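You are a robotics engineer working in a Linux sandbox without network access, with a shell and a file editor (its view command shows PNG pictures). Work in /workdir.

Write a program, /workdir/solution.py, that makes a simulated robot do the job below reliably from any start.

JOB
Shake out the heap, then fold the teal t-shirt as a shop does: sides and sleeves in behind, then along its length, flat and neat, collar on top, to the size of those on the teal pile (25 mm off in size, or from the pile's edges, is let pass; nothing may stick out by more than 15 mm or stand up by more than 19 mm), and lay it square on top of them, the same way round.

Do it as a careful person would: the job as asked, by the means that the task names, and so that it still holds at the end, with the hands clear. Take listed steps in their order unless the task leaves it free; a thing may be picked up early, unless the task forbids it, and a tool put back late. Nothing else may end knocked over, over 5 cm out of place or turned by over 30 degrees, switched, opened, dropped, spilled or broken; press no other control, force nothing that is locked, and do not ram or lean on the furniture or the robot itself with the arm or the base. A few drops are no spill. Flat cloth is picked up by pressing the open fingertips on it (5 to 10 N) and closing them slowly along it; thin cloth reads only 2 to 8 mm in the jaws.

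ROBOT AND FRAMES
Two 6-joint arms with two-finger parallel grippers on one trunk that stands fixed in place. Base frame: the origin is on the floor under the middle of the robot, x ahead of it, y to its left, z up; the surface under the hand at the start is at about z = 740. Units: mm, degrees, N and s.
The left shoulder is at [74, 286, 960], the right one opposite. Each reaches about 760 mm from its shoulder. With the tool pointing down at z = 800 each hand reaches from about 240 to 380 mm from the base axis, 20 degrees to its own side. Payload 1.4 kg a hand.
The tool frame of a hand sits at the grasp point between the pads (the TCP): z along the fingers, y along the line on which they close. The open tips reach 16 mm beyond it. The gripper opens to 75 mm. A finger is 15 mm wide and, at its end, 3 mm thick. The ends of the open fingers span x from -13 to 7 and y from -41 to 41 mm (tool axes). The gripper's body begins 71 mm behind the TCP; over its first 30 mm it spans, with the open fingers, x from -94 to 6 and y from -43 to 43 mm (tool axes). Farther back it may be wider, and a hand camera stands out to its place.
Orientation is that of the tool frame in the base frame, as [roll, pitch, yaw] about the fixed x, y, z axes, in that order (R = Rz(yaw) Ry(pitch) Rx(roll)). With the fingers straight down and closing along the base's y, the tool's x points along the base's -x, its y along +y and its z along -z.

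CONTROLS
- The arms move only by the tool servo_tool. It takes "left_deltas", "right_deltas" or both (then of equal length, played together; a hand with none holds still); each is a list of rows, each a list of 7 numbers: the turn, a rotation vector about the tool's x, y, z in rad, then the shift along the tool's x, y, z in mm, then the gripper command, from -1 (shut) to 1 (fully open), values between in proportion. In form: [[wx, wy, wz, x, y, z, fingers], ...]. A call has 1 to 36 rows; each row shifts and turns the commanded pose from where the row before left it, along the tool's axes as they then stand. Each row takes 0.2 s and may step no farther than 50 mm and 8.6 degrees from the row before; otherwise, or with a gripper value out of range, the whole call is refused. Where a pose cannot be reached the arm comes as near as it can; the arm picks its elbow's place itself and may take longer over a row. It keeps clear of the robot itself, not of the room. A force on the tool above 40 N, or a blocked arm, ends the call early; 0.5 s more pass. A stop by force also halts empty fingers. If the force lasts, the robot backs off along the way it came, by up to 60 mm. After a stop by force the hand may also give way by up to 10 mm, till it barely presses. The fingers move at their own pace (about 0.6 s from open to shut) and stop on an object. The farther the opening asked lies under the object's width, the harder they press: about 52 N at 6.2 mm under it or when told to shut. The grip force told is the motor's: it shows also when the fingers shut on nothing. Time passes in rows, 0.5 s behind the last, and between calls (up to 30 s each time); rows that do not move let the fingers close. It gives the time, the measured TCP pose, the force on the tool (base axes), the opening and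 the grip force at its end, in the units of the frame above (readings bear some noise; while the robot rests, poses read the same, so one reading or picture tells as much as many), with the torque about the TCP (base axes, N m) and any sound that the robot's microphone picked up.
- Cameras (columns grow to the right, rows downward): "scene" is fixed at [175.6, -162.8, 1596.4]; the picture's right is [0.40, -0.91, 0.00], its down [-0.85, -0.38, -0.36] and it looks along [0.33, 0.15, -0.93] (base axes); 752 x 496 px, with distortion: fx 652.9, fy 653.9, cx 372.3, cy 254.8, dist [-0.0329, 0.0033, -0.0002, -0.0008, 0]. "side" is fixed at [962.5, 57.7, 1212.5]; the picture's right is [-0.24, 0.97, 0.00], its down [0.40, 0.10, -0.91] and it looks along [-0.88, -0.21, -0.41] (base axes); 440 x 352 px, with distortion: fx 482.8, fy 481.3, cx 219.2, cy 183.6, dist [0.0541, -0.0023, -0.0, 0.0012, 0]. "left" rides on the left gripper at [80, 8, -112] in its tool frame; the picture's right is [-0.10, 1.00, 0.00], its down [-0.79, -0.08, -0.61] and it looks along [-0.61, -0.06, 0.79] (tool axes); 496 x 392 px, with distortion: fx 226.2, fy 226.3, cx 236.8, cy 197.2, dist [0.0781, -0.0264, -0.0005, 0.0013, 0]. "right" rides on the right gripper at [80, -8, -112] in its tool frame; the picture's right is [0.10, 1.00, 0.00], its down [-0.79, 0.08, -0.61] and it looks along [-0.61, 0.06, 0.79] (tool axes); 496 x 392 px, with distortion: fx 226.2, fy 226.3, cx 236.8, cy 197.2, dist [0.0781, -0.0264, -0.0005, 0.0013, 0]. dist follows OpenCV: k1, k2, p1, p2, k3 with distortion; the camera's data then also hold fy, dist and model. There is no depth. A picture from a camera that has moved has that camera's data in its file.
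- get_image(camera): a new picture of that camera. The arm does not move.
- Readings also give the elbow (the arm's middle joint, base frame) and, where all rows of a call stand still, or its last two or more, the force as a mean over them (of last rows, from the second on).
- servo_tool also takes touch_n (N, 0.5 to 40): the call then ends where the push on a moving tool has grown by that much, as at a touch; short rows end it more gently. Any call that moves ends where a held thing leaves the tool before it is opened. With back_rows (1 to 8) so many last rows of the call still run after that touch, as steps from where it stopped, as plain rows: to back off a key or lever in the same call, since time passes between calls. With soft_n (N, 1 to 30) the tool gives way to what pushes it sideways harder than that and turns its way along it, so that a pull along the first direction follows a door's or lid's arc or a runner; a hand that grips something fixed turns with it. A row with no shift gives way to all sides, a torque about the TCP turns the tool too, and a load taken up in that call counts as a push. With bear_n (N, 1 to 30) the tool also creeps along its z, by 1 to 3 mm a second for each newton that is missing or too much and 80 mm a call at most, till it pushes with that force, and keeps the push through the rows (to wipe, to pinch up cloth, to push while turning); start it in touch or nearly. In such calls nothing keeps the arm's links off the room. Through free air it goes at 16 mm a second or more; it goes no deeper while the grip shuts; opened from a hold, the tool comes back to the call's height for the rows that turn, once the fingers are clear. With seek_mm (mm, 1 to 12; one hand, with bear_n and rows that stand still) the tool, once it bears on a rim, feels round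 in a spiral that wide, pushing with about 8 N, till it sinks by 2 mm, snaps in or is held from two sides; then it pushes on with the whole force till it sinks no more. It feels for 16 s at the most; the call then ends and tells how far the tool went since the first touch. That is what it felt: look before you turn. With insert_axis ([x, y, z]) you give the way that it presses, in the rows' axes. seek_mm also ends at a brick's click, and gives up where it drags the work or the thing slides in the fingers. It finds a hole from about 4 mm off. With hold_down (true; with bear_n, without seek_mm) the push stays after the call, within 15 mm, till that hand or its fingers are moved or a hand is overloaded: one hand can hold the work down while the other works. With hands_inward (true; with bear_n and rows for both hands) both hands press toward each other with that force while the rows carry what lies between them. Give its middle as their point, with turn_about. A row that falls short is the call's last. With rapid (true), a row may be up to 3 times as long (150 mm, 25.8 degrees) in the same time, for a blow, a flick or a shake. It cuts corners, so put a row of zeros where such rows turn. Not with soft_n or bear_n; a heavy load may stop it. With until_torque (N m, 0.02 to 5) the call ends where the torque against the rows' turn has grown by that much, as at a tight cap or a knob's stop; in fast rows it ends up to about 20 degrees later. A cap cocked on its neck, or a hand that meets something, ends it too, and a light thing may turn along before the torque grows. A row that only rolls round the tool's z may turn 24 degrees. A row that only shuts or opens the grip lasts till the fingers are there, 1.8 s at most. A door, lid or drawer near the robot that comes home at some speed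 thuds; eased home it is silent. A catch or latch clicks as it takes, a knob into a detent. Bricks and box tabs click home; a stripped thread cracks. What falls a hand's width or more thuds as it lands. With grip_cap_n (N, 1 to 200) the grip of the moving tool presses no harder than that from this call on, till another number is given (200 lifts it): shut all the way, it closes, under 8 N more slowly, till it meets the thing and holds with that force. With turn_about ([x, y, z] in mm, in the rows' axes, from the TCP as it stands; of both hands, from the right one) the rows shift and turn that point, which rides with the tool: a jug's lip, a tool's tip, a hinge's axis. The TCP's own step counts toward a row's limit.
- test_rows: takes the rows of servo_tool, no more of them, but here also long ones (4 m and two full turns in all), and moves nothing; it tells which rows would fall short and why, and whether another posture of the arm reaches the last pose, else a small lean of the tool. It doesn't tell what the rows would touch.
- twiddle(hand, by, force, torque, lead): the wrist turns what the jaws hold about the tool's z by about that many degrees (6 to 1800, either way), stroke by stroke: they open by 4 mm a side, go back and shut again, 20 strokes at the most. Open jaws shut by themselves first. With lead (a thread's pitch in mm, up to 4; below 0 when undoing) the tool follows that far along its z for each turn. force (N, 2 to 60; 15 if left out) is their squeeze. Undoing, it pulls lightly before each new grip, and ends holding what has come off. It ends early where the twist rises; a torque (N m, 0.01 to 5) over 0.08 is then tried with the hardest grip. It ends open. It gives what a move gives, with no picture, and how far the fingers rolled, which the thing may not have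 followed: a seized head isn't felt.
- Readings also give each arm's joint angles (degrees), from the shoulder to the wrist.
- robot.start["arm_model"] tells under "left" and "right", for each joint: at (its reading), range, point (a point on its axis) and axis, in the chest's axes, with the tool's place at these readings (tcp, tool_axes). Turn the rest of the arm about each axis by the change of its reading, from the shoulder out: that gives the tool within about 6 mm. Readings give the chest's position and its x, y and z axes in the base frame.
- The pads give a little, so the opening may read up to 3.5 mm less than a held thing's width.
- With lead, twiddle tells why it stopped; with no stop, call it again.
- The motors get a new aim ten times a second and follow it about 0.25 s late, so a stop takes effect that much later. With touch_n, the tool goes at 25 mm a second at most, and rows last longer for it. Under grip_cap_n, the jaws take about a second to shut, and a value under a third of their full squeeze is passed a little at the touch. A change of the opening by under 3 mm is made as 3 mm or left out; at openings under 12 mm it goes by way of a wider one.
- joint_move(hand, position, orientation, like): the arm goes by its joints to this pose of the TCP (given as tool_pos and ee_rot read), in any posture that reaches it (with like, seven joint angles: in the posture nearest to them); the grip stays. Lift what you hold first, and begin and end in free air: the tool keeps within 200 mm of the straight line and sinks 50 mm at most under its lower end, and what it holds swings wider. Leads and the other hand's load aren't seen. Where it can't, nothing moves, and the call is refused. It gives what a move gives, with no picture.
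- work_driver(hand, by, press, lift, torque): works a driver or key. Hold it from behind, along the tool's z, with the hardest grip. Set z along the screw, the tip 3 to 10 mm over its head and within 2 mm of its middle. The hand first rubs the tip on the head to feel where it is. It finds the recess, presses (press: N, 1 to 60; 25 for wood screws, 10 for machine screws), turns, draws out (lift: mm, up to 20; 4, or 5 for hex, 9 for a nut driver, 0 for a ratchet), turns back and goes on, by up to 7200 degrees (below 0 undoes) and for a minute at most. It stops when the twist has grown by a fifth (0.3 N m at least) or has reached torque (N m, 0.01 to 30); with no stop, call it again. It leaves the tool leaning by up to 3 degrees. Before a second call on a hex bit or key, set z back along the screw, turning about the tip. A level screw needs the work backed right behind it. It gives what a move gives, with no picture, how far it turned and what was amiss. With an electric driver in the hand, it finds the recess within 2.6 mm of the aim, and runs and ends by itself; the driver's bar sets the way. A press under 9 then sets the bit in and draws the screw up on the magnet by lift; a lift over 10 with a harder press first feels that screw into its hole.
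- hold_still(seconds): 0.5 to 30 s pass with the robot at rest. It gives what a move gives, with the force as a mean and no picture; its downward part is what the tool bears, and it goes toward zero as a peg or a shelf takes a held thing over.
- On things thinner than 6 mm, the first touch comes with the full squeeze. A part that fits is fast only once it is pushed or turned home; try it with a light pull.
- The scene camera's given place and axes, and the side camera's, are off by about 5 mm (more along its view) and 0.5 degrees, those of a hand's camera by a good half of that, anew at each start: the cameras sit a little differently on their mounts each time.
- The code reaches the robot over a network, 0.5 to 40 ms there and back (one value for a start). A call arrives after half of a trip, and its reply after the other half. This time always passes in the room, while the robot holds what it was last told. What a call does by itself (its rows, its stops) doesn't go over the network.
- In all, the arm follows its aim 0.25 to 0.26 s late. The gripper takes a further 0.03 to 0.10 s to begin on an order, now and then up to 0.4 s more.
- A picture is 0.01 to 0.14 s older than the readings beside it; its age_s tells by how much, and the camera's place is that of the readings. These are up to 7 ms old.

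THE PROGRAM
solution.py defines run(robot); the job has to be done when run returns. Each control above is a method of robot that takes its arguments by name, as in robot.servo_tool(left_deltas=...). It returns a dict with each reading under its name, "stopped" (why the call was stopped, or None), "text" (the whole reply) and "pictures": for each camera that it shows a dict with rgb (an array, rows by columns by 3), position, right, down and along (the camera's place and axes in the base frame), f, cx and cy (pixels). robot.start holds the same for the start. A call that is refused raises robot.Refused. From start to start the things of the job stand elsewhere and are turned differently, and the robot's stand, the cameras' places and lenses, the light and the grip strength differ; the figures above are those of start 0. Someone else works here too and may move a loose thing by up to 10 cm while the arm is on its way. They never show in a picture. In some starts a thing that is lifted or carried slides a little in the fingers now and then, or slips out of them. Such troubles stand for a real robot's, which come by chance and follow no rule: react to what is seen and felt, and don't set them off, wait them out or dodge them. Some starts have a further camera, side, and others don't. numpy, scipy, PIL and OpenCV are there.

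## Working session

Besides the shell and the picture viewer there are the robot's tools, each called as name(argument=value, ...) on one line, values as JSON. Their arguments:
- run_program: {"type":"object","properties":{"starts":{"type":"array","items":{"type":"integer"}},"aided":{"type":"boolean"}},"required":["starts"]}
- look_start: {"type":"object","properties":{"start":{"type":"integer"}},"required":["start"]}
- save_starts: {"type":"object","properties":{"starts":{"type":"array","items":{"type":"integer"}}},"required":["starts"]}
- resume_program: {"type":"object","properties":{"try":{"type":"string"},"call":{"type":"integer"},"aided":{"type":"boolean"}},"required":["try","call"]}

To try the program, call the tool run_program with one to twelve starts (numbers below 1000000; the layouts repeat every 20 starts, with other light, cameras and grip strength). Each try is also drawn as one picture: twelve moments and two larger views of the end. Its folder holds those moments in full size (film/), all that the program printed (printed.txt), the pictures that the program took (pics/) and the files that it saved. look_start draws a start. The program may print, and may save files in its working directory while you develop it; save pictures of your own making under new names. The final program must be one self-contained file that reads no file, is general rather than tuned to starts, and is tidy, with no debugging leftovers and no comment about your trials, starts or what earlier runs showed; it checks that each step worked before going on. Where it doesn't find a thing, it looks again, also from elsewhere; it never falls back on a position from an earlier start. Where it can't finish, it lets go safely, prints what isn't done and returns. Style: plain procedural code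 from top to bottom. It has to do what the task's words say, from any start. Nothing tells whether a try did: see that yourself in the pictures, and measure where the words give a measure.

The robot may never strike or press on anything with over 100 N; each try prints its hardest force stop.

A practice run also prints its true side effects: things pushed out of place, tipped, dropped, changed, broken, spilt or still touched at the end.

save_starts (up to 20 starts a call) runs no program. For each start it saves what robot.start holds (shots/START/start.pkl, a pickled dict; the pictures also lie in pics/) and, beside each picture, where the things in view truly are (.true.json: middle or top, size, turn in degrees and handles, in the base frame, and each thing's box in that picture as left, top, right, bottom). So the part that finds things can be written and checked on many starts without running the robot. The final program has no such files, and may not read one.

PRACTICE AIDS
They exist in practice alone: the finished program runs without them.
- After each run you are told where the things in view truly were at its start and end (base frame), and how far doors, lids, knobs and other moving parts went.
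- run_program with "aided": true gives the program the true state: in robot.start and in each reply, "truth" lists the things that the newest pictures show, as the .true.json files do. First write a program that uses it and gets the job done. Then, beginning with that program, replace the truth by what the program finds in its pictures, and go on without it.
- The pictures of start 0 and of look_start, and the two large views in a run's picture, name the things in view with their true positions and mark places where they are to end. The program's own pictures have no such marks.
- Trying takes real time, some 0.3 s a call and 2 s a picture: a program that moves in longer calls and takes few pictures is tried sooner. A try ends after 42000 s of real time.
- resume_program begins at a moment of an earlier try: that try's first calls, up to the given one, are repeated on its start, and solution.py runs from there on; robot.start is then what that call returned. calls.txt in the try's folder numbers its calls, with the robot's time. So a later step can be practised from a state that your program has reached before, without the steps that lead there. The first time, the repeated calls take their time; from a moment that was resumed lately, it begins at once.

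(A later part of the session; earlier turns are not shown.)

```bash
cd /workdir; wc -l w/parts/*.py; cat w/parts/a_motion.py
```

```text
  176 w/parts/a_motion.py
  299 w/parts/b_see.py
  251 w/parts/c_hands.py
  483 w/parts/d_shirt.py
 1209 total
import re

import cv2
import numpy as np
from scipy import ndimage
from scipy.optimize import least_squares
from scipy.spatial.transform import Rotation

TABLE_Z = 740.0
HANDS = ("left", "right")
SIDE = {"left": 1.0, "right": -1.0}
UP = np.array([0.0, 0.0, 1.0])

# Joint ranges that are used (turntable, shoulder, elbow, wrist pitch, wrist yaw, roll).
JOINT_LOW = np.array([-100, -80, 27, -84, -80, -115.0])
JOINT_HIGH = np.array([100, 112, 160, 85, 80, 115.0])
REST = {"left": (-8, -10, 85, 75, 0, 0), "right": (0, -10, 85, 75, 0, 0)}

robot = None
aim = {}        # hand -> [position, rotation, grip], as last commanded
readings = {}   # the newest readings
rolls = dict.fromkeys(HANDS, 0.0)   # how far each hand is rolled about its fingers, camera inward
holding = set()   # the hands that hold cloth
# How things truly stand against their readings. For a hand: the six joints' offsets (degrees) and the
# arm's shift (mm); then, for every camera, its turn (degrees) and shift (mm) on its mount.
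errors = {"left": np.zeros(15), "right": np.zeros(15), "scene": np.zeros(6)}


class Trouble(Exception):
    """A step did not work; the hands let go and the job is looked at anew."""


# ---------------------------------------------------------------- arm geometry

def unit(degrees):
    return np.array([np.cos(np.radians(degrees)), np.sin(np.radians(degrees))])


def bearing(v):
    return np.degrees(np.arctan2(v[1], v[0]))


def wrap(degrees):
    return (degrees + 180) % 360 - 180


def at_height(xy, z):
    return np.array([xy[0], xy[1], z], float)


def shoulder(hand):
    return np.array([60.0, 300.0 * SIDE[hand], 960.0])


def reach(hand, spot):
    return np.linalg.norm(spot - shoulder(hand)[:2], axis=-1)


def tool_axes(heading, tilt, roll=0):
    """Fingers down, swung up by tilt towards heading; but for a roll, the jaws close level and across it."""
    h, t = np.broadcast_arrays(np.radians(heading), np.radians(tilt))
    z = np.stack([np.sin(t) * np.cos(h), np.sin(t) * np.sin(h), -np.cos(t)], -1)
    y = np.stack([-np.sin(h), np.cos(h), np.zeros(h.shape)], -1)
    return np.stack([np.cross(y, z), y, z], -1) @ Rotation.from_euler("z", roll, degrees=True).as_matrix()


def joints_for(hand, position, axes):
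    """Joint angles for one pose, or for a stack of poses."""
    x, z = axes[..., 0], axes[..., 2]
    wrist = position - 166.2 * z - 44.4 * x - shoulder(hand)
    turn = np.arctan2(wrist[..., 1], wrist[..., 0])
    out = np.stack([np.cos(turn), np.sin(turn), np.zeros(turn.shape)], -1)
    yaw = np.arcsin(np.clip((z * np.cross(UP, out)).sum(-1), -1, 1))
    pitch = (np.arctan2((z * out).sum(-1), z[..., 2]) + np.pi / 2) % (2 * np.pi) - np.pi / 2
    r = np.hypot(wrist[..., 0], wrist[..., 1]) - 20 - 74 * np.sin(pitch)
    h = wrist[..., 2] - 74 * np.cos(pitch)
    bend = np.arccos(np.clip((r * r + h * h - 264 ** 2 - 252.3 ** 2) / (2 * 264 * 252.3), -1, 1))
    lift = np.arctan2(r, h) - np.arctan2(252.3 * np.sin(bend), 264 + 252.3 * np.cos(bend))
    elbow = bend + np.radians(13.76)
    x0 = np.cos(pitch)[..., None] * out - np.sin(pitch)[..., None] * UP
    roll = np.arctan2((x * np.cross(z, x0)).sum(-1), (x * x0).sum(-1))
    return np.degrees(np.stack([turn, lift, elbow, pitch - lift - elbow, yaw, roll], -1))


def pose_for(hand, joints):
    """The pose for one set of joint angles, or for a stack of them."""
    turn, lift, elbow, wrist_pitch, yaw, roll = np.split(np.radians(joints), 6, -1)
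    out = np.cos(turn) * (1, 0, 0) + np.sin(turn) * (0, 1, 0)
    pitch = lift + elbow + wrist_pitch
    upper, fore, last, x0 = (np.sin(a) * out + np.cos(a) * UP
                             for a in (lift, lift + elbow - np.radians(13.76), pitch, pitch + np.pi / 2))
    wrist = shoulder(hand) + 20 * out + 264 * upper + 252.3 * fore + 74 * last
    z = np.cos(yaw) * last + np.sin(yaw) * np.cross(UP, out)
    x = np.cos(roll) * x0 + np.sin(roll) * np.cross(z, x0)
    return wrist + 166.2 * z + 44.4 * x, np.stack([x, np.cross(z, x), z], -1)


def arm_shift(hand, error):
    """The arms are set up so that the joints' offsets do not move a hand that points down straight ahead."""
    ahead = np.array([0, 20, 108, 52, 0, 0.0])
    return error[6:9] + pose_for(hand, ahead)[0] - pose_for(hand, ahead + error[:6])[0]


def true_pose(hand, joints, error=None):
    error = errors[hand] if error is None else error
    position, axes = pose_for(hand, joints + error[:6])
    return position + arm_shift(hand, error), axes


def true_joints(hand, position, axes):
    """The joint readings at which the tool truly has this pose."""
    return joints_for(hand, position - arm_shift(hand, errors[hand]), axes) - errors[hand][:6]


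def in_range(joints):
    return ((joints >= JOINT_LOW) & (joints <= JOINT_HIGH)).all(-1)


# ---------------------------------------------------------------- moving

def measured(hand):
    return np.array(readings[hand + "_tool_pos"], float)


def adopt_measured(hand):
    aim[hand][0] = measured(hand)
    aim[hand][1] = Rotation.from_euler("xyz", readings[hand + "_ee_rot"], degrees=True).as_matrix()


def play(poses, grip=None):
    """Runs the hands through their poses, one a row, and checks that they got there."""
    done = 0
    while done < len(next(iter(poses.values()))):
        deltas = {}
        for hand, path in poses.items():
            rows = []
            for position, axes in path[done:done + 36]:
                last_position, last_axes, last_grip = aim[hand]
                aim[hand] = [position, axes, last_grip if grip is None or hand in holding else grip]
                rows.append([*Rotation.from_matrix(last_axes.T @ axes).as_rotvec(),
                             *(last_axes.T @ (position - last_position)), aim[hand][2]])
            deltas[hand + "_deltas"] = np.array(rows, float).tolist()
        steps = np.vstack(list(deltas.values()))
        rapid = bool(np.linalg.norm(steps[:, 3:6], axis=1).max() > 49
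                     or np.linalg.norm(steps[:, :3], axis=1).max() > np.radians(8.4))
        reply = robot.servo_tool(rapid=rapid, **deltas)
        readings.update(reply)
        short = re.search(r"out of reach\D*(\d+)", reply["text"])   # such a row is the call's last
        done += int(short[1]) if short else len(rows)
        missed = max(np.linalg.norm(measured(hand) - path[done - 1][0]) for hand, path in poses.items())
        if reply["stopped"] or short or missed > 70:
            for hand in poses:
                adopt_measured(hand)
            if reply["stopped"] or missed > 40:
                raise Trouble(reply["stopped"] or "an arm fell short of its aim")
        for hand in holding:
            if readings[hand + "_grip_width"] < 0.5:
                raise Trouble(f"the {hand} hand has lost the cloth")


def sweep(routes, pace=100, grip=None, rest=0):
    """Moves the hands together through lists of joint angles, at most pace mm a row."""
    current = {hand: joints_for(hand, *aim[hand][:2]) for hand in routes}
    poses = {hand: [] for hand in routes}
    for leg in zip(*routes.values()):
        goal = dict(zip(routes, np.array(leg, float)))
        count = 1
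        for hand in routes:
            samples = [pose_for(hand, q) for q in np.linspace(current[hand], goal[hand], 7)]
            for (p0, r0), (p1, r1) in zip(samples, samples[1:]):
                turn = np.degrees(Rotation.from_matrix(r0.T @ r1).magnitude())
                count = max(count, int(np.ceil(6 * max(np.linalg.norm(p1 - p0) / pace, turn / 20))))
        for hand in routes:
            poses[hand] += [pose_for(hand, q) for q in np.linspace(current[hand], goal[hand], count + 1)[1:]]
        current = goal
    play({hand: path + path[-1:] * rest for hand, path in poses.items()}, grip)
```

```bash
cd /workdir; cat w/parts/b_see.py
```

```text
from a_motion import *
# ---------------------------------------------------------------- outlines on the table

TABLE_SIZE = (800.0, 1400.0)
BOARD_SIZE = (392.0, 322.0)
PILE_SIZE = (372.0, 286.0)
PILE_Z = TABLE_Z + 47
# Landmarks: their size, the layer of a picture that shows their edge, its height and its least step.
TABLE = {"table": (TABLE_SIZE, "light", TABLE_Z, 0.12)}
BOARD = {"board": (BOARD_SIZE, "wood", TABLE_Z + 5, 0.35)}

# The map of the table top: cell size, and the place of every cell.
CELL = 2.5
MAP_ORIGIN = np.array([50.0, -1000.0])
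MAP_XY = MAP_ORIGIN + CELL * np.moveaxis(np.mgrid[:440, :640], 0, -1)


def rectangle(length, width):
    return np.array([(-1, -1), (1, -1), (1, 1), (-1, 1), (-1, -1)]) * (length / 2, width / 2)


def turned(points, degrees):
    c, s = unit(degrees)
    return np.asarray(points, float) @ np.array([[c, s], [-s, c]])


def placed(points, pose):
    """From a thing's own frame to the base frame; pose is x, y and turn."""
    return turned(points, pose[2]) + pose[:2]


def local(points, pose):
    return turned(np.asarray(points, float) - pose[:2], -pose[2])


def inside(points, pose, size, margin=0):
    return (np.abs(local(points, pose)) < np.array(size) / 2 - margin).all(-1)


def beads(corners, spacing):
    """Points along a counter-clockwise line of corners, and their outward normals."""
    points, normals = [], []
    for a, b in zip(corners[:-1], corners[1:]):
        length = np.linalg.norm(b - a)
        count = max(1, round(length / spacing))
        points += [a + (b - a) * (k + 0.5) / count for k in range(count)]
        normals += [turned((b - a) / length, -90)] * count
    return np.array(points), np.array(normals)


def on_map(field, points):
    cells = (np.asarray(points, float) - MAP_ORIGIN) / CELL
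    return ndimage.map_coordinates(np.asarray(field, np.float32), np.moveaxis(cells, -1, 0).reshape(2, -1),
                                   order=1).reshape(cells.shape[:-1])


def slopes_of(field, band):
    """The field's gradient on a map of half the size, smoothed over band mm; nan counts as no slope."""
    slopes = np.gradient(cv2.GaussianBlur(np.asarray(field, np.float32), (5, 5), 1)[::2, ::2])
    return np.array([cv2.GaussianBlur(np.nan_to_num(slope), (0, 0), band / CELL / 2) for slope in slopes])


def best_poses(slopes, points, normals, turns):
    """For each turn, the place where a field falls off most across the outline; best first."""
    shape = (384, 480)
    spectra = np.fft.rfft2(slopes, shape)
    found = []
    for turn in turns:
        cells = np.round(turned(points, turn) / (2 * CELL)).astype(int) % shape
        kernel = np.zeros((2, *shape), np.float32)
        np.add.at(kernel, (slice(None), *cells.T), -turned(normals, turn).T)
        score = np.fft.irfft2((spectra * np.fft.rfft2(kernel).conj()).sum(0), shape)
        score = score[:slopes.shape[1], :slopes.shape[2]]
        cell = np.unravel_index(score.argmax(), score.shape)
        found.append((score[cell], np.array([*(MAP_ORIGIN + 2 * CELL * np.array(cell)), turn])))
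    return [pose for _, pose in sorted(found, key=lambda item: -item[0])]


def edge_offsets(value_at, points, normals, reach, least):
    """How far along each normal the value falls most steeply; nan where it does not."""
    steps = np.arange(-reach - 4, reach + 4.01, 1.0)
    values = value_at(points[:, None] + normals[:, None] * steps[:, None])
    falls = ndimage.gaussian_filter1d(values[:, :-8] - values[:, 8:], 1.5, axis=1)
    best = np.nan_to_num(falls).argmax(1)
    sure = (falls[np.arange(len(best)), best] > least) & (best > 0) & (best < falls.shape[1] - 1)
    return np.where(sure, steps[best + 4], np.nan)


def settle(field, points, normals, pose, reaches=(25, 12, 8)):
    """Draws an outline onto the field's edge; gives the pose and what is left at each point."""
    def offsets(reach):
        return edge_offsets(lambda p: on_map(field, p), placed(points, pose), turned(normals, pose[2]), reach, 0.3)

    pose = np.array(pose, float)
    for reach in reaches:
        off = offsets(reach)
        sure = np.isfinite(off)
        if sure.sum() < 5:
            break
        across = turned(normals[sure], pose[2])
        goal = placed(points[sure], pose) + across * off[sure, None]
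        pose = pose + least_squares(
            lambda step: np.r_[((placed(points[sure], pose + step) - goal) * across).sum(1), 0.05 * step],
            np.zeros(3), loss="cauchy", f_scale=reach / 3).x
    return pose, offsets(30)


# ---------------------------------------------------------------- seeing

# Two postures of both arms; their four pictures cover the part of the table that is in reach.
VIEWS = ({"left": (2, 25, 79, 71, -43, -100), "right": (52, -2, 91, 74, -28, -106)},
         {"left": (-55, 3, 69, 79, 37, 110), "right": (-16, 24, 60, 82, -24, -110)})
# Lower views, like the stances of the work, that serve to calibrate the arms: left x, y, heading, tilt.
NEAR_VIEWS = ((300, 300, 0, 0), (600, 300, 0, 30), (300, 200, 60, 0), (350, 330, -70, 0))
# What the shut gripper hides of its own camera's picture, in focal lengths from the centre.
GRIPPER_SHADOW = np.array([(-0.08, -0.22), (0.08, -0.22), (0.38, 0.22), (0.44, 0.41), (0.86, 0.45),
                           (0.86, 1.5), (-0.86, 1.5), (-0.86, 0.45), (-0.44, 0.41), (-0.38, 0.22)])
BEAM = (160.0, 440.0, 900.0)   # how far the robot's own beam reaches ahead, sideways and up

# How large each part of a camera's error is likely to be.
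HAND_SPREAD = np.array([0.5, 0.5, 0.5, 3.5, 1.5, 3.5, 2.5, 2.5, 2.5, 0.3, 0.3, 0.3, 2, 2, 2.5])
SPREAD = {"left": HAND_SPREAD, "right": HAND_SPREAD, "scene": np.array([0.35, 0.35, 0.35, 3.5, 3.5, 3.5])}

world = {}   # the poses of the table, the board and the pile, as last seen


def prepare(picture, camera, joints=None):
    """Adds to a picture its brightness, tealness and woodness, and how far each pixel is from its rims."""
    rgb = picture["rgb"].astype(np.float32)
    clear = np.ones(rgb.shape[:2], np.uint8)
    if camera in HANDS:
        shadow = GRIPPER_SHADOW * picture["f"] + (picture["cx"], picture["cy"])
        cv2.fillPoly(clear, [shadow.round().astype(np.int32)], 0)
    bright, spread = rgb.mean(2), np.ptp(rgb, axis=2)
    plain = (clear > 0) & (spread < 0.35 * bright)
    white = np.median(rgb[plain & (bright >= np.percentile(bright[plain], 60))], axis=0)
    red, green, blue = np.moveaxis(cv2.GaussianBlur(rgb / white, (0, 0), 0.6), -1, 0)
    light = np.log((red + green + blue) / 3 + 0.05)
    teal = np.clip((np.minimum(green, 1.15 * blue) - red) / (green + red + 0.08) / 0.27, 0, 1)
    return {**picture, "camera": camera, "joints": joints,
            "colour": np.dstack([red, green, blue]),
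            "light": light, "teal": teal,
            "cloth": np.where((teal < 0.4) & (light < -1.1), np.float32("nan"), teal),
            "wood": np.clip((red - blue) / (red + blue + 0.15) / 0.27, 0, 1),
            "clear": cv2.distanceTransform(np.pad(clear, 1), cv2.DIST_L2, 3)[1:-1, 1:-1]}


def eye(picture, error=None):
    """True place and axes of the camera that took a picture."""
    camera = picture["camera"]
    error = errors[camera] if error is None else error
    place, axes = np.array(picture["position"]), np.array([picture["right"], picture["down"], picture["along"]]).T
    if camera in HANDS:
        read_tool, read_axes = pose_for(camera, picture["joints"])
        true_tool, true_axes = true_pose(camera, picture["joints"], error)
        turn = true_axes @ read_axes.T
        place, axes = true_tool + turn @ (place - read_tool), turn @ axes
    return place + axes @ error[-3:], axes @ cv2.Rodrigues(np.radians(error[-6:-3]))[0]


def in_picture(picture, layer, points, z, error=None):
    """A layer of the picture at points of a level plane; nan where these are not in view."""
    place, axes = eye(picture, error)
    rays = (points - place[:2]) @ axes[:2] + (z - place[2]) * axes[2]
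    x, y = np.moveaxis(np.clip(rays[..., :2] / np.maximum(rays[..., 2:], 1), -1.4, 1.4), -1, 0)
    k1, k2, p1, p2, k3 = picture["dist"]
    r2 = x * x + y * y
    scale = 1 + k1 * r2 + k2 * r2 ** 2 + k3 * r2 ** 3
    u = (picture["f"] * (x * scale + 2 * p1 * x * y + p2 * (r2 + 2 * x * x)) + picture["cx"]).astype(np.float32)
    v = (picture["fy"] * (y * scale + p1 * (r2 + 2 * y * y) + 2 * p2 * x * y) + picture["cy"]).astype(np.float32)
    passing = place[:2] + (points - place[:2]) * (place[2] - BEAM[2]) / (place[2] - z)
    hidden = (passing[..., 0] < BEAM[0]) & (np.abs(passing[..., 1]) < BEAM[1])
    values = cv2.remap(picture[layer], u, v, cv2.INTER_LINEAR)
    values[hidden | (r2 > 1.95) | (cv2.remap(picture["clear"], u, v, cv2.INTER_LINEAR) < 2)] = np.nan
    return values


def chart(pictures, layer, z, past_pile=False):
    """Maps a layer at height z, each cell mostly from the picture that sees it best; nan where none does."""
    total, weights = 0, 0
    for picture in pictures:
        place, _ = eye(picture)
        slant = np.linalg.norm(MAP_XY - place[:2], axis=-1) / (place[2] - z)
        margin = np.nan_to_num(in_picture(picture, "clear", MAP_XY, z))
        values = in_picture(picture, layer, MAP_XY, z)
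        weight = np.minimum(margin / 15, 1) ** 2 / (0.4 + slant ** 2) ** 4
        if past_pile:
            for height in (z, PILE_Z):
                passing = place[:2] + (MAP_XY - place[:2]) * (place[2] - height) / (place[2] - z)
                weight *= ~inside(passing, world["board"], BOARD_SIZE, -5)
        weight = (weight[..., None] if values.ndim == 3 else weight) * np.isfinite(values)
        total, weights = total + weight * np.nan_to_num(values), weights + weight
    return (total / np.where(weights > 1e-8, weights, np.nan)).astype(np.float32)


def sightings(picture, landmarks, reach):
    """Rays to where a picture shows the landmarks' edges, with the points of the edges that they belong to."""
    place, axes = eye(picture)
    for name, (size, layer, z, least) in landmarks.items():
        points, normals = beads(rectangle(*size), 12)
        where, across = placed(points, world[name]), turned(normals, world[name][2])
        off = edge_offsets(lambda p: in_picture(picture, layer, p, z), where, across, reach, least)
        rays = np.c_[where + across * off[:, None], np.full(len(off), z)] - place
        pixel = np.maximum((rays ** 2).sum(1) / (place[2] - z) / 230, 1.2)
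        shaded = (normals[:, 0] > 0.5) & (name == "table")   # the wall's shadow blurs the far edge
        sure = pixel < 9
        yield name, z, rays[sure] @ axes, points[sure], normals[sure], (pixel + 12 * shaded)[sure]


def align(pictures, landmarks, reaches, cameras=()):
    """Adjusts the landmarks' poses, and these cameras' errors, till all pictures agree on the landmarks' edges."""
    unknowns = {**{camera: errors[camera] for camera in cameras}, **{name: world[name] for name in landmarks}}
    state = np.concatenate(list(unknowns.values()))
    cuts = np.cumsum([len(value) for value in unknowns.values()])[:-1]
    prior = np.diag(np.concatenate([SPREAD[camera] ** -2 for camera in cameras] + [np.zeros(3 * len(landmarks))]))

    def misfit(values):
        trial, terms = dict(zip(unknowns, np.split(values, cuts))), []
        for picture, edges in zip(pictures, seen):
            place, axes = eye(picture, trial.get(picture["camera"]))
            for name, z, rays, points, normals, pixel in edges:
                rays = rays @ axes.T
                hits = place[:2] + rays[:, :2] * (z - place[2]) / rays[:, 2:]
                terms.append(((local(hits, trial[name]) - points) * normals).sum(1) / pixel)
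        return np.concatenate(terms)

    for reach in reaches:
        seen = [list(sightings(picture, landmarks, reach)) for picture in pictures]
        off = misfit(state)
        slopes = np.array([misfit(state + nudge) - off for nudge in 0.01 * np.eye(len(state))]).T / 0.01
        step = np.zeros(len(state))
        for tolerance in np.geomspace(reach / 3, max(0.5, reach / 12), 12):
            weighted = slopes.T * 0.3 / tolerance ** 2 / (1 + ((off + slopes @ step) / tolerance) ** 2)
            step = -np.linalg.solve(weighted @ slopes + prior + 1e-3 * np.eye(len(state)),
                                    weighted @ off + prior @ state)
        state = state + step
        for name, value in zip(unknowns, np.split(state, cuts)):
            (errors if name in errors else world)[name] = value


def best_wrist(pictures, landmarks):
    """Tries all likely offsets of a wrist and gives those that show the landmarks' edges best."""
    trials = np.mgrid[-9:9.1:1, -4:4.1:1, -10:10.1:1.25].reshape(3, -1).T @ np.eye(3, len(HAND_SPREAD), 3)
    oddness = ((trials / HAND_SPREAD) ** 2).sum(1)
    trials, score = trials[oddness < 10], -oddness[oddness < 10] / 4
    for name, (size, layer, z, least) in landmarks.items():
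        points, normals = beads(rectangle(*size), 25)
        where, across = placed(points, world[name]), turned(normals, world[name][2])
        line = where[:, None] + across[:, None] * np.array([-35, -12, 12])[:, None]
        for index, trial in enumerate(trials):
            for picture in pictures:
                deep, inside, outside = in_picture(picture, layer, line, z, trial).T
                score[index] += np.nansum(np.clip((inside - outside) / least, 0, 2) * (deep > outside))
    return trials[score.argmax()]


def calibrate(high, low):
    """Finds the table, the board, and how the arms and cameras truly stand against their readings."""
    slopes = sum(slopes_of(in_picture(picture, "light", MAP_XY, TABLE_Z), 20) for picture in high)
    world["table"] = best_poses(slopes, *beads(rectangle(*TABLE_SIZE), 20), range(-30, 31, 2))[0]
    align(high, TABLE, (80, 60, 40, 20), errors)
    slopes = sum(slopes_of(in_picture(picture, "teal", MAP_XY, PILE_Z), 15) for picture in high)
    world["board"] = best_poses(slopes, *beads(rectangle(*PILE_SIZE), 10), range(-44, 45, 2))[0]
    align(high, TABLE | BOARD, (35, 20), errors)
    for hand in HANDS:
        errors[hand] = best_wrist([picture for picture in high if picture["camera"] == hand], TABLE | BOARD)
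    align(high + low, TABLE | BOARD, (30, 25, 20, 12, 8, 6, 6), errors)


def find_board(pictures):
    wood = np.where(inside(MAP_XY, world["table"], TABLE_SIZE, -40), chart(pictures, "wood", TABLE_Z + 5), np.nan)
    world["board"] = best_poses(slopes_of(wood, 5), *beads(rectangle(*BOARD_SIZE), 10), range(-44, 45, 2))[0]
    align(pictures, BOARD, (15, 8, 6))


def take_picture(camera):
    joints = joints_for(camera, *aim[camera][:2]) if camera in HANDS else None
    return prepare(robot.get_image(camera=camera)["pictures"][camera], camera, joints)


def look(hands=HANDS):
    """Pictures of the table from above, by the cameras of these empty hands."""
    pictures = []
    for view in VIEWS:
        sweep({hand: [view[hand]] for hand in hands}, grip=-1, rest=1)
        pictures += [take_picture(hand) for hand in hands]
    sweep({hand: [REST[hand]] for hand in hands})
    return pictures


def find_bearings():
    """Looks from above and from nearby, and calibrates by what is seen."""
    high, low = [take_picture("scene")] + look(), []
    for x, y, heading, tilt in NEAR_VIEWS:
        sweep({hand: [joints_for(hand, np.array([x, y * SIDE[hand], 940.0]), tool_axes(heading * SIDE[hand], tilt))]
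               for hand in HANDS}, rest=1)
        low += [take_picture(hand) for hand in HANDS]
    sweep({hand: [REST[hand]] for hand in HANDS})
    calibrate(high, low)
```

```bash
cd /workdir; cat w/parts/c_hands.py
```

```text
from b_see import *
# ---------------------------------------------------------------- working with the fingertips

FINGER = 14.0   # from the grasp point to where cloth is held, along the fingers
SLANT = 0.55   # how far off square the board can be pushed
# The hand's camera, body and wrist: where they are on the tool, how far the robot's beam keeps them off, and their girth.
BULKY_PARTS = (((80, 0, -112), (201, 490, 892), 30), ((-44, 0, -100), (252, 540, 1060), 55), ((-44, 0, -166), (0, 0, 0), 55))
SWIVELS, TILTS = np.meshgrid(np.arange(-90, 91, 5.0), np.arange(-30, 124, 3.0), indexing="ij")


def tip_of(hand, read=False):
    """Where the fingertips are told to be, or where they are read to be, corrected."""
    axes = Rotation.from_euler("xyz", readings[hand + "_ee_rot"], degrees=True).as_matrix()
    position, axes = true_pose(hand, joints_for(hand, *((measured(hand), axes) if read else aim[hand][:2])))
    return position + FINGER * axes[:, 2]


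def stance(hand):
    """Heading and tilt of the tool, as it is told to be."""
    axes = true_pose(hand, joints_for(hand, *aim[hand][:2]))[1]
    heading = wrap(bearing(axes[:, :2] @ unit(90 + rolls[hand] * SIDE[hand])) - 90)
    return heading, np.degrees(np.arctan2(axes[:2, 2] @ unit(heading), -axes[2, 2]))


def clear_of_shelf(place, girth):
    """Furniture may stand a hand's width beyond the table's left end."""
    return local(place, world["table"])[..., 1] < TABLE_SIZE[1] / 2 + 60 - girth


def options(hand, tip, heading, firmness=1.0, lean=0, roll=0, finger=FINGER):
    """Joint angles and awkwardness of every stance that puts the fingertips here; inf where none does."""
    axes = tool_axes(heading + SWIVELS, TILTS, -roll * SIDE[hand])
    joints = true_joints(hand, tip - finger * axes[..., 2], axes)
    room = np.minimum(joints - JOINT_LOW, JOINT_HIGH - joints)
    clear = room.min(-1) > 0
    for corner, gap in (((100, 0, -112), 22), ((0, 50, -75), -8), ((0, -50, -75), -8)):
        place = at_height(tip, max(tip[2], TABLE_Z + 6)) + axes @ np.subtract(corner, (0, 0, finger))
        clear &= place[..., 2] > gap + np.where(inside(place[..., :2], world["board"], PILE_SIZE, -15), PILE_Z, TABLE_Z)
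    tool, axes = pose_for(hand, joints)
    clear &= reach(hand, (tool - axes @ (44.4, 0, 166.2))[..., :2]) > 80   # the wrist keeps off the turntable's axis
    elbow = shoulder(hand)[:2] + np.moveaxis((20 + 324 * unit(joints[..., 1])[1]) * unit(joints[..., 0]), 0, -1)
    clear &= clear_of_shelf(elbow, 50)
    for part, keep_out, girth in BULKY_PARTS:
        place = tool + axes @ part
        clear &= (np.abs(place) > keep_out).any(-1) & clear_of_shelf(place[..., :2], girth)
    cost = firmness * (SWIVELS / 20) ** 2 + ((TILTS - lean) / (12 if lean else 50)) ** 2
    cost += (np.maximum(0, 10 - room) ** 2).sum(-1) / 60
    return joints, np.where(clear, cost, np.inf)


def awkwardness(hand, tip, heading=0.0, firmness=1.0, lean=0, roll=0):
    return options(hand, tip, heading, firmness, lean, roll)[1].min()


def postures(hand, tips, turns, firmness, lean, start=None):
    """The smoothest and least awkward joint angles along a path of the fingertips; turns are headings and rolls."""
    def change(swivel, tilt):
        return ((SWIVELS - swivel) / 5) ** 2 + ((TILTS - tilt) / 6) ** 2

    totals, choices = [], []
    total = np.zeros(SWIVELS.shape) if start is None else change(start[0] - turns[0][0], start[1])
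    steps = -np.add.outer(np.arange(-3, 4) ** 2, (np.arange(-6, 7) / 2) ** 2)
    for tip, (heading, roll) in zip(tips, turns):
        joints, cost = options(hand, tip, heading, firmness, lean, roll)
        total = ndimage.grey_erosion(total, structure=steps, mode="nearest") + cost
        if not np.isfinite(total.min()):
            raise Trouble(f"the {hand} hand cannot reach {np.round(tip)}")
        totals.append(total)
        choices.append(joints)
    path, onward = [], 0
    for total, joints in zip(totals[::-1], choices[::-1]):
        best = np.unravel_index((total + onward).argmin(), total.shape)
        onward = change(SWIVELS[best], TILTS[best])
        path.append(joints[best])
    return path[::-1]


def carry(paths, headings=None, pace=45, firmness=1.0, lean=0, roll=None):
    """Moves the fingertips together along lines of points, turning evenly to the given headings and roll."""
    corners = {hand: np.array([tip_of(hand), *path], float) for hand, path in paths.items()}
    legs = np.max([np.linalg.norm(np.diff(points, axis=0), axis=1) for points in corners.values()], axis=0)
    turn = max(abs(heading - stance(hand)[0]) for hand, heading in headings.items()) if headings else 0
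    counts = np.ceil(np.maximum(legs / pace, turn / 8 * legs / (legs.sum() + 1e-6))).clip(1).astype(int)
    routes = {}
    for hand, points in corners.items():
        tips = np.vstack([np.linspace(a, b, count + 1)[1:] for a, b, count in zip(points, points[1:], counts)])
        first = stance(hand)
        last = headings[hand] if headings else first[0], rolls[hand] if roll is None else roll
        routes[hand] = postures(hand, tips, np.linspace((first[0], rolls[hand]), last, len(tips) + 1)[1:], firmness, lean, first)
    if roll is not None:
        rolls.update(dict.fromkeys(paths, roll))
    sweep(routes, 140)


def shift(moves, grip=None, rows=1):
    """Small moves of the hands that leave their turn as it is."""
    play({hand: [(aim[hand][0] + np.array(move) * k / rows, aim[hand][1]) for k in range(1, rows + 1)]
          for hand, move in moves.items()}, grip)


def ease_off(hands):
    """Takes the push off hands that press on the table, so that they do not spring aside when they rise."""
    shift({hand: measured(hand) - aim[hand][0] for hand in hands}, rows=2)


def retire(hands):
    """Takes empty hands up and back to where they rest."""
    routes = {}
    for hand in hands:
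        joints = joints_for(hand, *aim[hand][:2])
        raised = joints - (0, 25, 0, 0, 0, 0) if aim[hand][0][2] < 1000 else joints
        routes[hand] = [raised, REST[hand]]
    sweep(routes)


def peek(hand, spot, offsets=(-90, 90)):
    """Pictures of the table before and behind a spot, by the camera of an empty hand."""
    pictures = []
    for offset in offsets:
        joints, cost = options(hand, at_height(np.add(spot, (offset, 0)), TABLE_Z), 0, 3, finger=320)
        sweep({hand: [joints[np.unravel_index(cost.argmin(), cost.shape)]]}, grip=-1, rest=1)
        pictures.append(take_picture(hand))
    return pictures


def hover(spots, headings, grip, firmness, lean=0, roll=0, height=18):
    """Brings open hands from above to just over their spots."""
    routes = {}
    for hand, spot in spots.items():
        tips = [at_height(spot, TABLE_Z + height + above) for above in (152, 102, 52, 0)]
        routes[hand] = postures(hand, tips, [(headings[hand], roll)] * 4, firmness, lean)
        rolls[hand] = roll
    sweep({hand: route[:3] for hand, route in routes.items()}, grip=grip)
    sweep({hand: route[3:] for hand, route in routes.items()}, pace=30)


def press(spots, force=8):
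    """Lowers the fingertips onto their spots till they bear on the table with about this force."""
    unloaded = {hand: readings[hand + "_contact_force"][2] for hand in spots}
    give = {hand: reach(hand, spot) ** 2 / 86000 for hand, spot in spots.items()}   # mm for each newton
    shift({hand: at_height(0.7 * (spot - tip_of(hand, read=True)[:2]).clip(-10, 10),
                           TABLE_Z - 4 - 0.65 * force * give[hand] - tip_of(hand)[2]) for hand, spot in spots.items()}, rows=3)
    excess = {hand: np.clip(readings[hand + "_contact_force"][2] - unloaded[hand] - force, -4, 6) for hand in spots}
    if max(map(abs, excess.values())) > 2:
        shift({hand: excess[hand] * give[hand] * UP for hand in spots})


def pinch(spots, headings, opening=0.4, firmness=1.0, lean=0, thick=()):
    """Presses the open fingertips on the cloth and shuts them along it, across the heading.

    The hands named in thick have to pick up both of the shirt's layers."""
    hover(spots, headings, opening, firmness, lean)
    for wider in (0.2, 0.4, 0.4):
        press(spots)
        shift({hand: (0, 0, 0) for hand in spots}, grip=-1)
        holding.update(hand for hand in spots if readings[hand + "_grip_width"] > (2.7 if hand in thick else 1))
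        spots = {hand: spot for hand, spot in spots.items() if hand not in holding}
        if not spots:
            return
        shift({hand: (0, 0, 0) for hand in spots}, grip=min(opening + wider, 1))
        shift({hand: (0, 0, TABLE_Z + 25 - tip_of(hand)[2]) for hand in spots}, rows=3)
    raise Trouble("the fingers did not pick up the cloth")


def let_go(hands, onward=0):
    """Opens the hands and draws them up, and onward by as much of this as they can reach."""
    holding.difference_update(hands)
    shift({hand: (0, 0, 0) for hand in hands}, grip=0.0)
    paths = {}
    for hand in hands:
        for x in range(onward, -1, -5):
            tip = tip_of(hand) + (x, 0, 40)
            if awkwardness(hand, tip, stance(hand)[0], 0.3, roll=rolls[hand]) < 8:
                break
        paths[hand] = [tip, at_height(tip, max(tip[2] + 10, TABLE_Z + 200))]
    carry(paths, pace=30, firmness=0.3)


def gap():
    return np.linalg.norm(tip_of("left", read=True) - tip_of("right", read=True))


def pull_taut():
    """Moves the hands apart till the cloth between them holds them back; gives its length."""
    across = tip_of("left") - tip_of("right")
    across /= np.linalg.norm(across)
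    while gap() < 860:
        strain = np.linalg.norm(tip_of("left") - tip_of("right")) - gap()
        if strain > 30:
            return gap()
        carry({hand: [tip_of(hand) + (50 - strain) / 2 * SIDE[hand] * across] for hand in HANDS}, firmness=0.3)
    raise Trouble("the hands do not hold the same cloth")


def shake(hands, stroke, times=2):
    carry({hand: [tip_of(hand) + np.array(stroke) * out for out in (1, 1, 0, 0) * times] for hand in hands},
          pace=140, firmness=0.3)


def slide(hand, spot, poses, heading, opening):
    """Slides cloth through poses under the fingertips; the spot and the heading are in its own frame."""
    hover({hand: placed(spot, poses[0])}, {hand: poses[0][2] + heading}, opening, 3, height=35)
    carry({hand: [at_height(placed(spot, poses[0]), TABLE_Z - 7)]}, pace=15, firmness=3)
    spot = local(tip_of(hand, read=True)[:2], poses[0])
    carry({hand: [at_height(placed(spot, pose), TABLE_Z - 7) for pose in poses[1:]]}, {hand: poses[-1][2] + heading}, 32, 3)
    shift({hand: at_height(placed(spot, poses[-1]) - tip_of(hand, read=True)[:2], 0)})
    ease_off([hand])
    carry({hand: [tip_of(hand) + z * UP for z in (50, 180)]})
    retire([hand])


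def moved(pose, step):
    """A pose shifted along its own axes."""
    return np.array([*placed(step, pose), pose[2]])


def pivoted(pose, pivot, turn):
    """A pose swung about one of its own points till it has this turn."""
    return moved(np.array([*placed(pivot, pose), turn]), np.negative(pivot))


def push_line(board, goal):
    """Where a fingertip starts, meets the board's long edge and ends, to push it to the goal and turn it on the way."""
    ahead, aside = local(goal[:2], board)
    if abs(aside) < 20 < abs(ahead):   # lengthwise it can only be moved in a zigzag
        ahead, aside = ahead / 2, np.copysign(ahead / 2 / SLANT, -200 - board[1])
    side, turn = np.sign(aside), np.clip(np.radians(goal[2] - board[2]) / abs(aside), -0.0014, 0.0014)
    way = np.array([np.clip(ahead / abs(aside) + side * turn * BOARD_SIZE[1] / 2, -SLANT, SLANT), side])
    contact = -way * (BOARD_SIZE[1] / 2 + 3) + (48000 * turn * side, 0)
    for nearer in range(0, 201, 20):
        line = placed(contact - (nearer, 0) + np.outer([-16, 0, min(abs(aside) + 16, 260 - nearer)], way), board)
        if awkwardness("right", at_height(line[0], TABLE_Z), board[2], 10) < 8:
            return line
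    raise Trouble("the board's edge is out of reach")


def move_board(goal, good=lambda pose: False):
    """Pushes the board towards a goal with the right hand's shut fingers till it is seen in a good place."""
    for _ in range(9):
        board = world["board"]
        if good(board) or np.abs(local(goal[:2], board)).max() <= 20:
            return
        print('board', board, 'goal', goal)
        start, contact, end = push_line(board, goal)
        hover({"right": start}, {"right": board[2]}, -1, 10)
        carry({"right": [at_height(point, TABLE_Z + 1) for point in (start, end)]}, {"right": board[2]}, 15, 10)
        clear = end + start - contact
        carry({"right": [at_height(clear, TABLE_Z + 10), at_height(clear, TABLE_Z + 190)]}, firmness=3)
        retire(["right"])
        find_board(look())
    raise Trouble("the board would not slide to its place")
```

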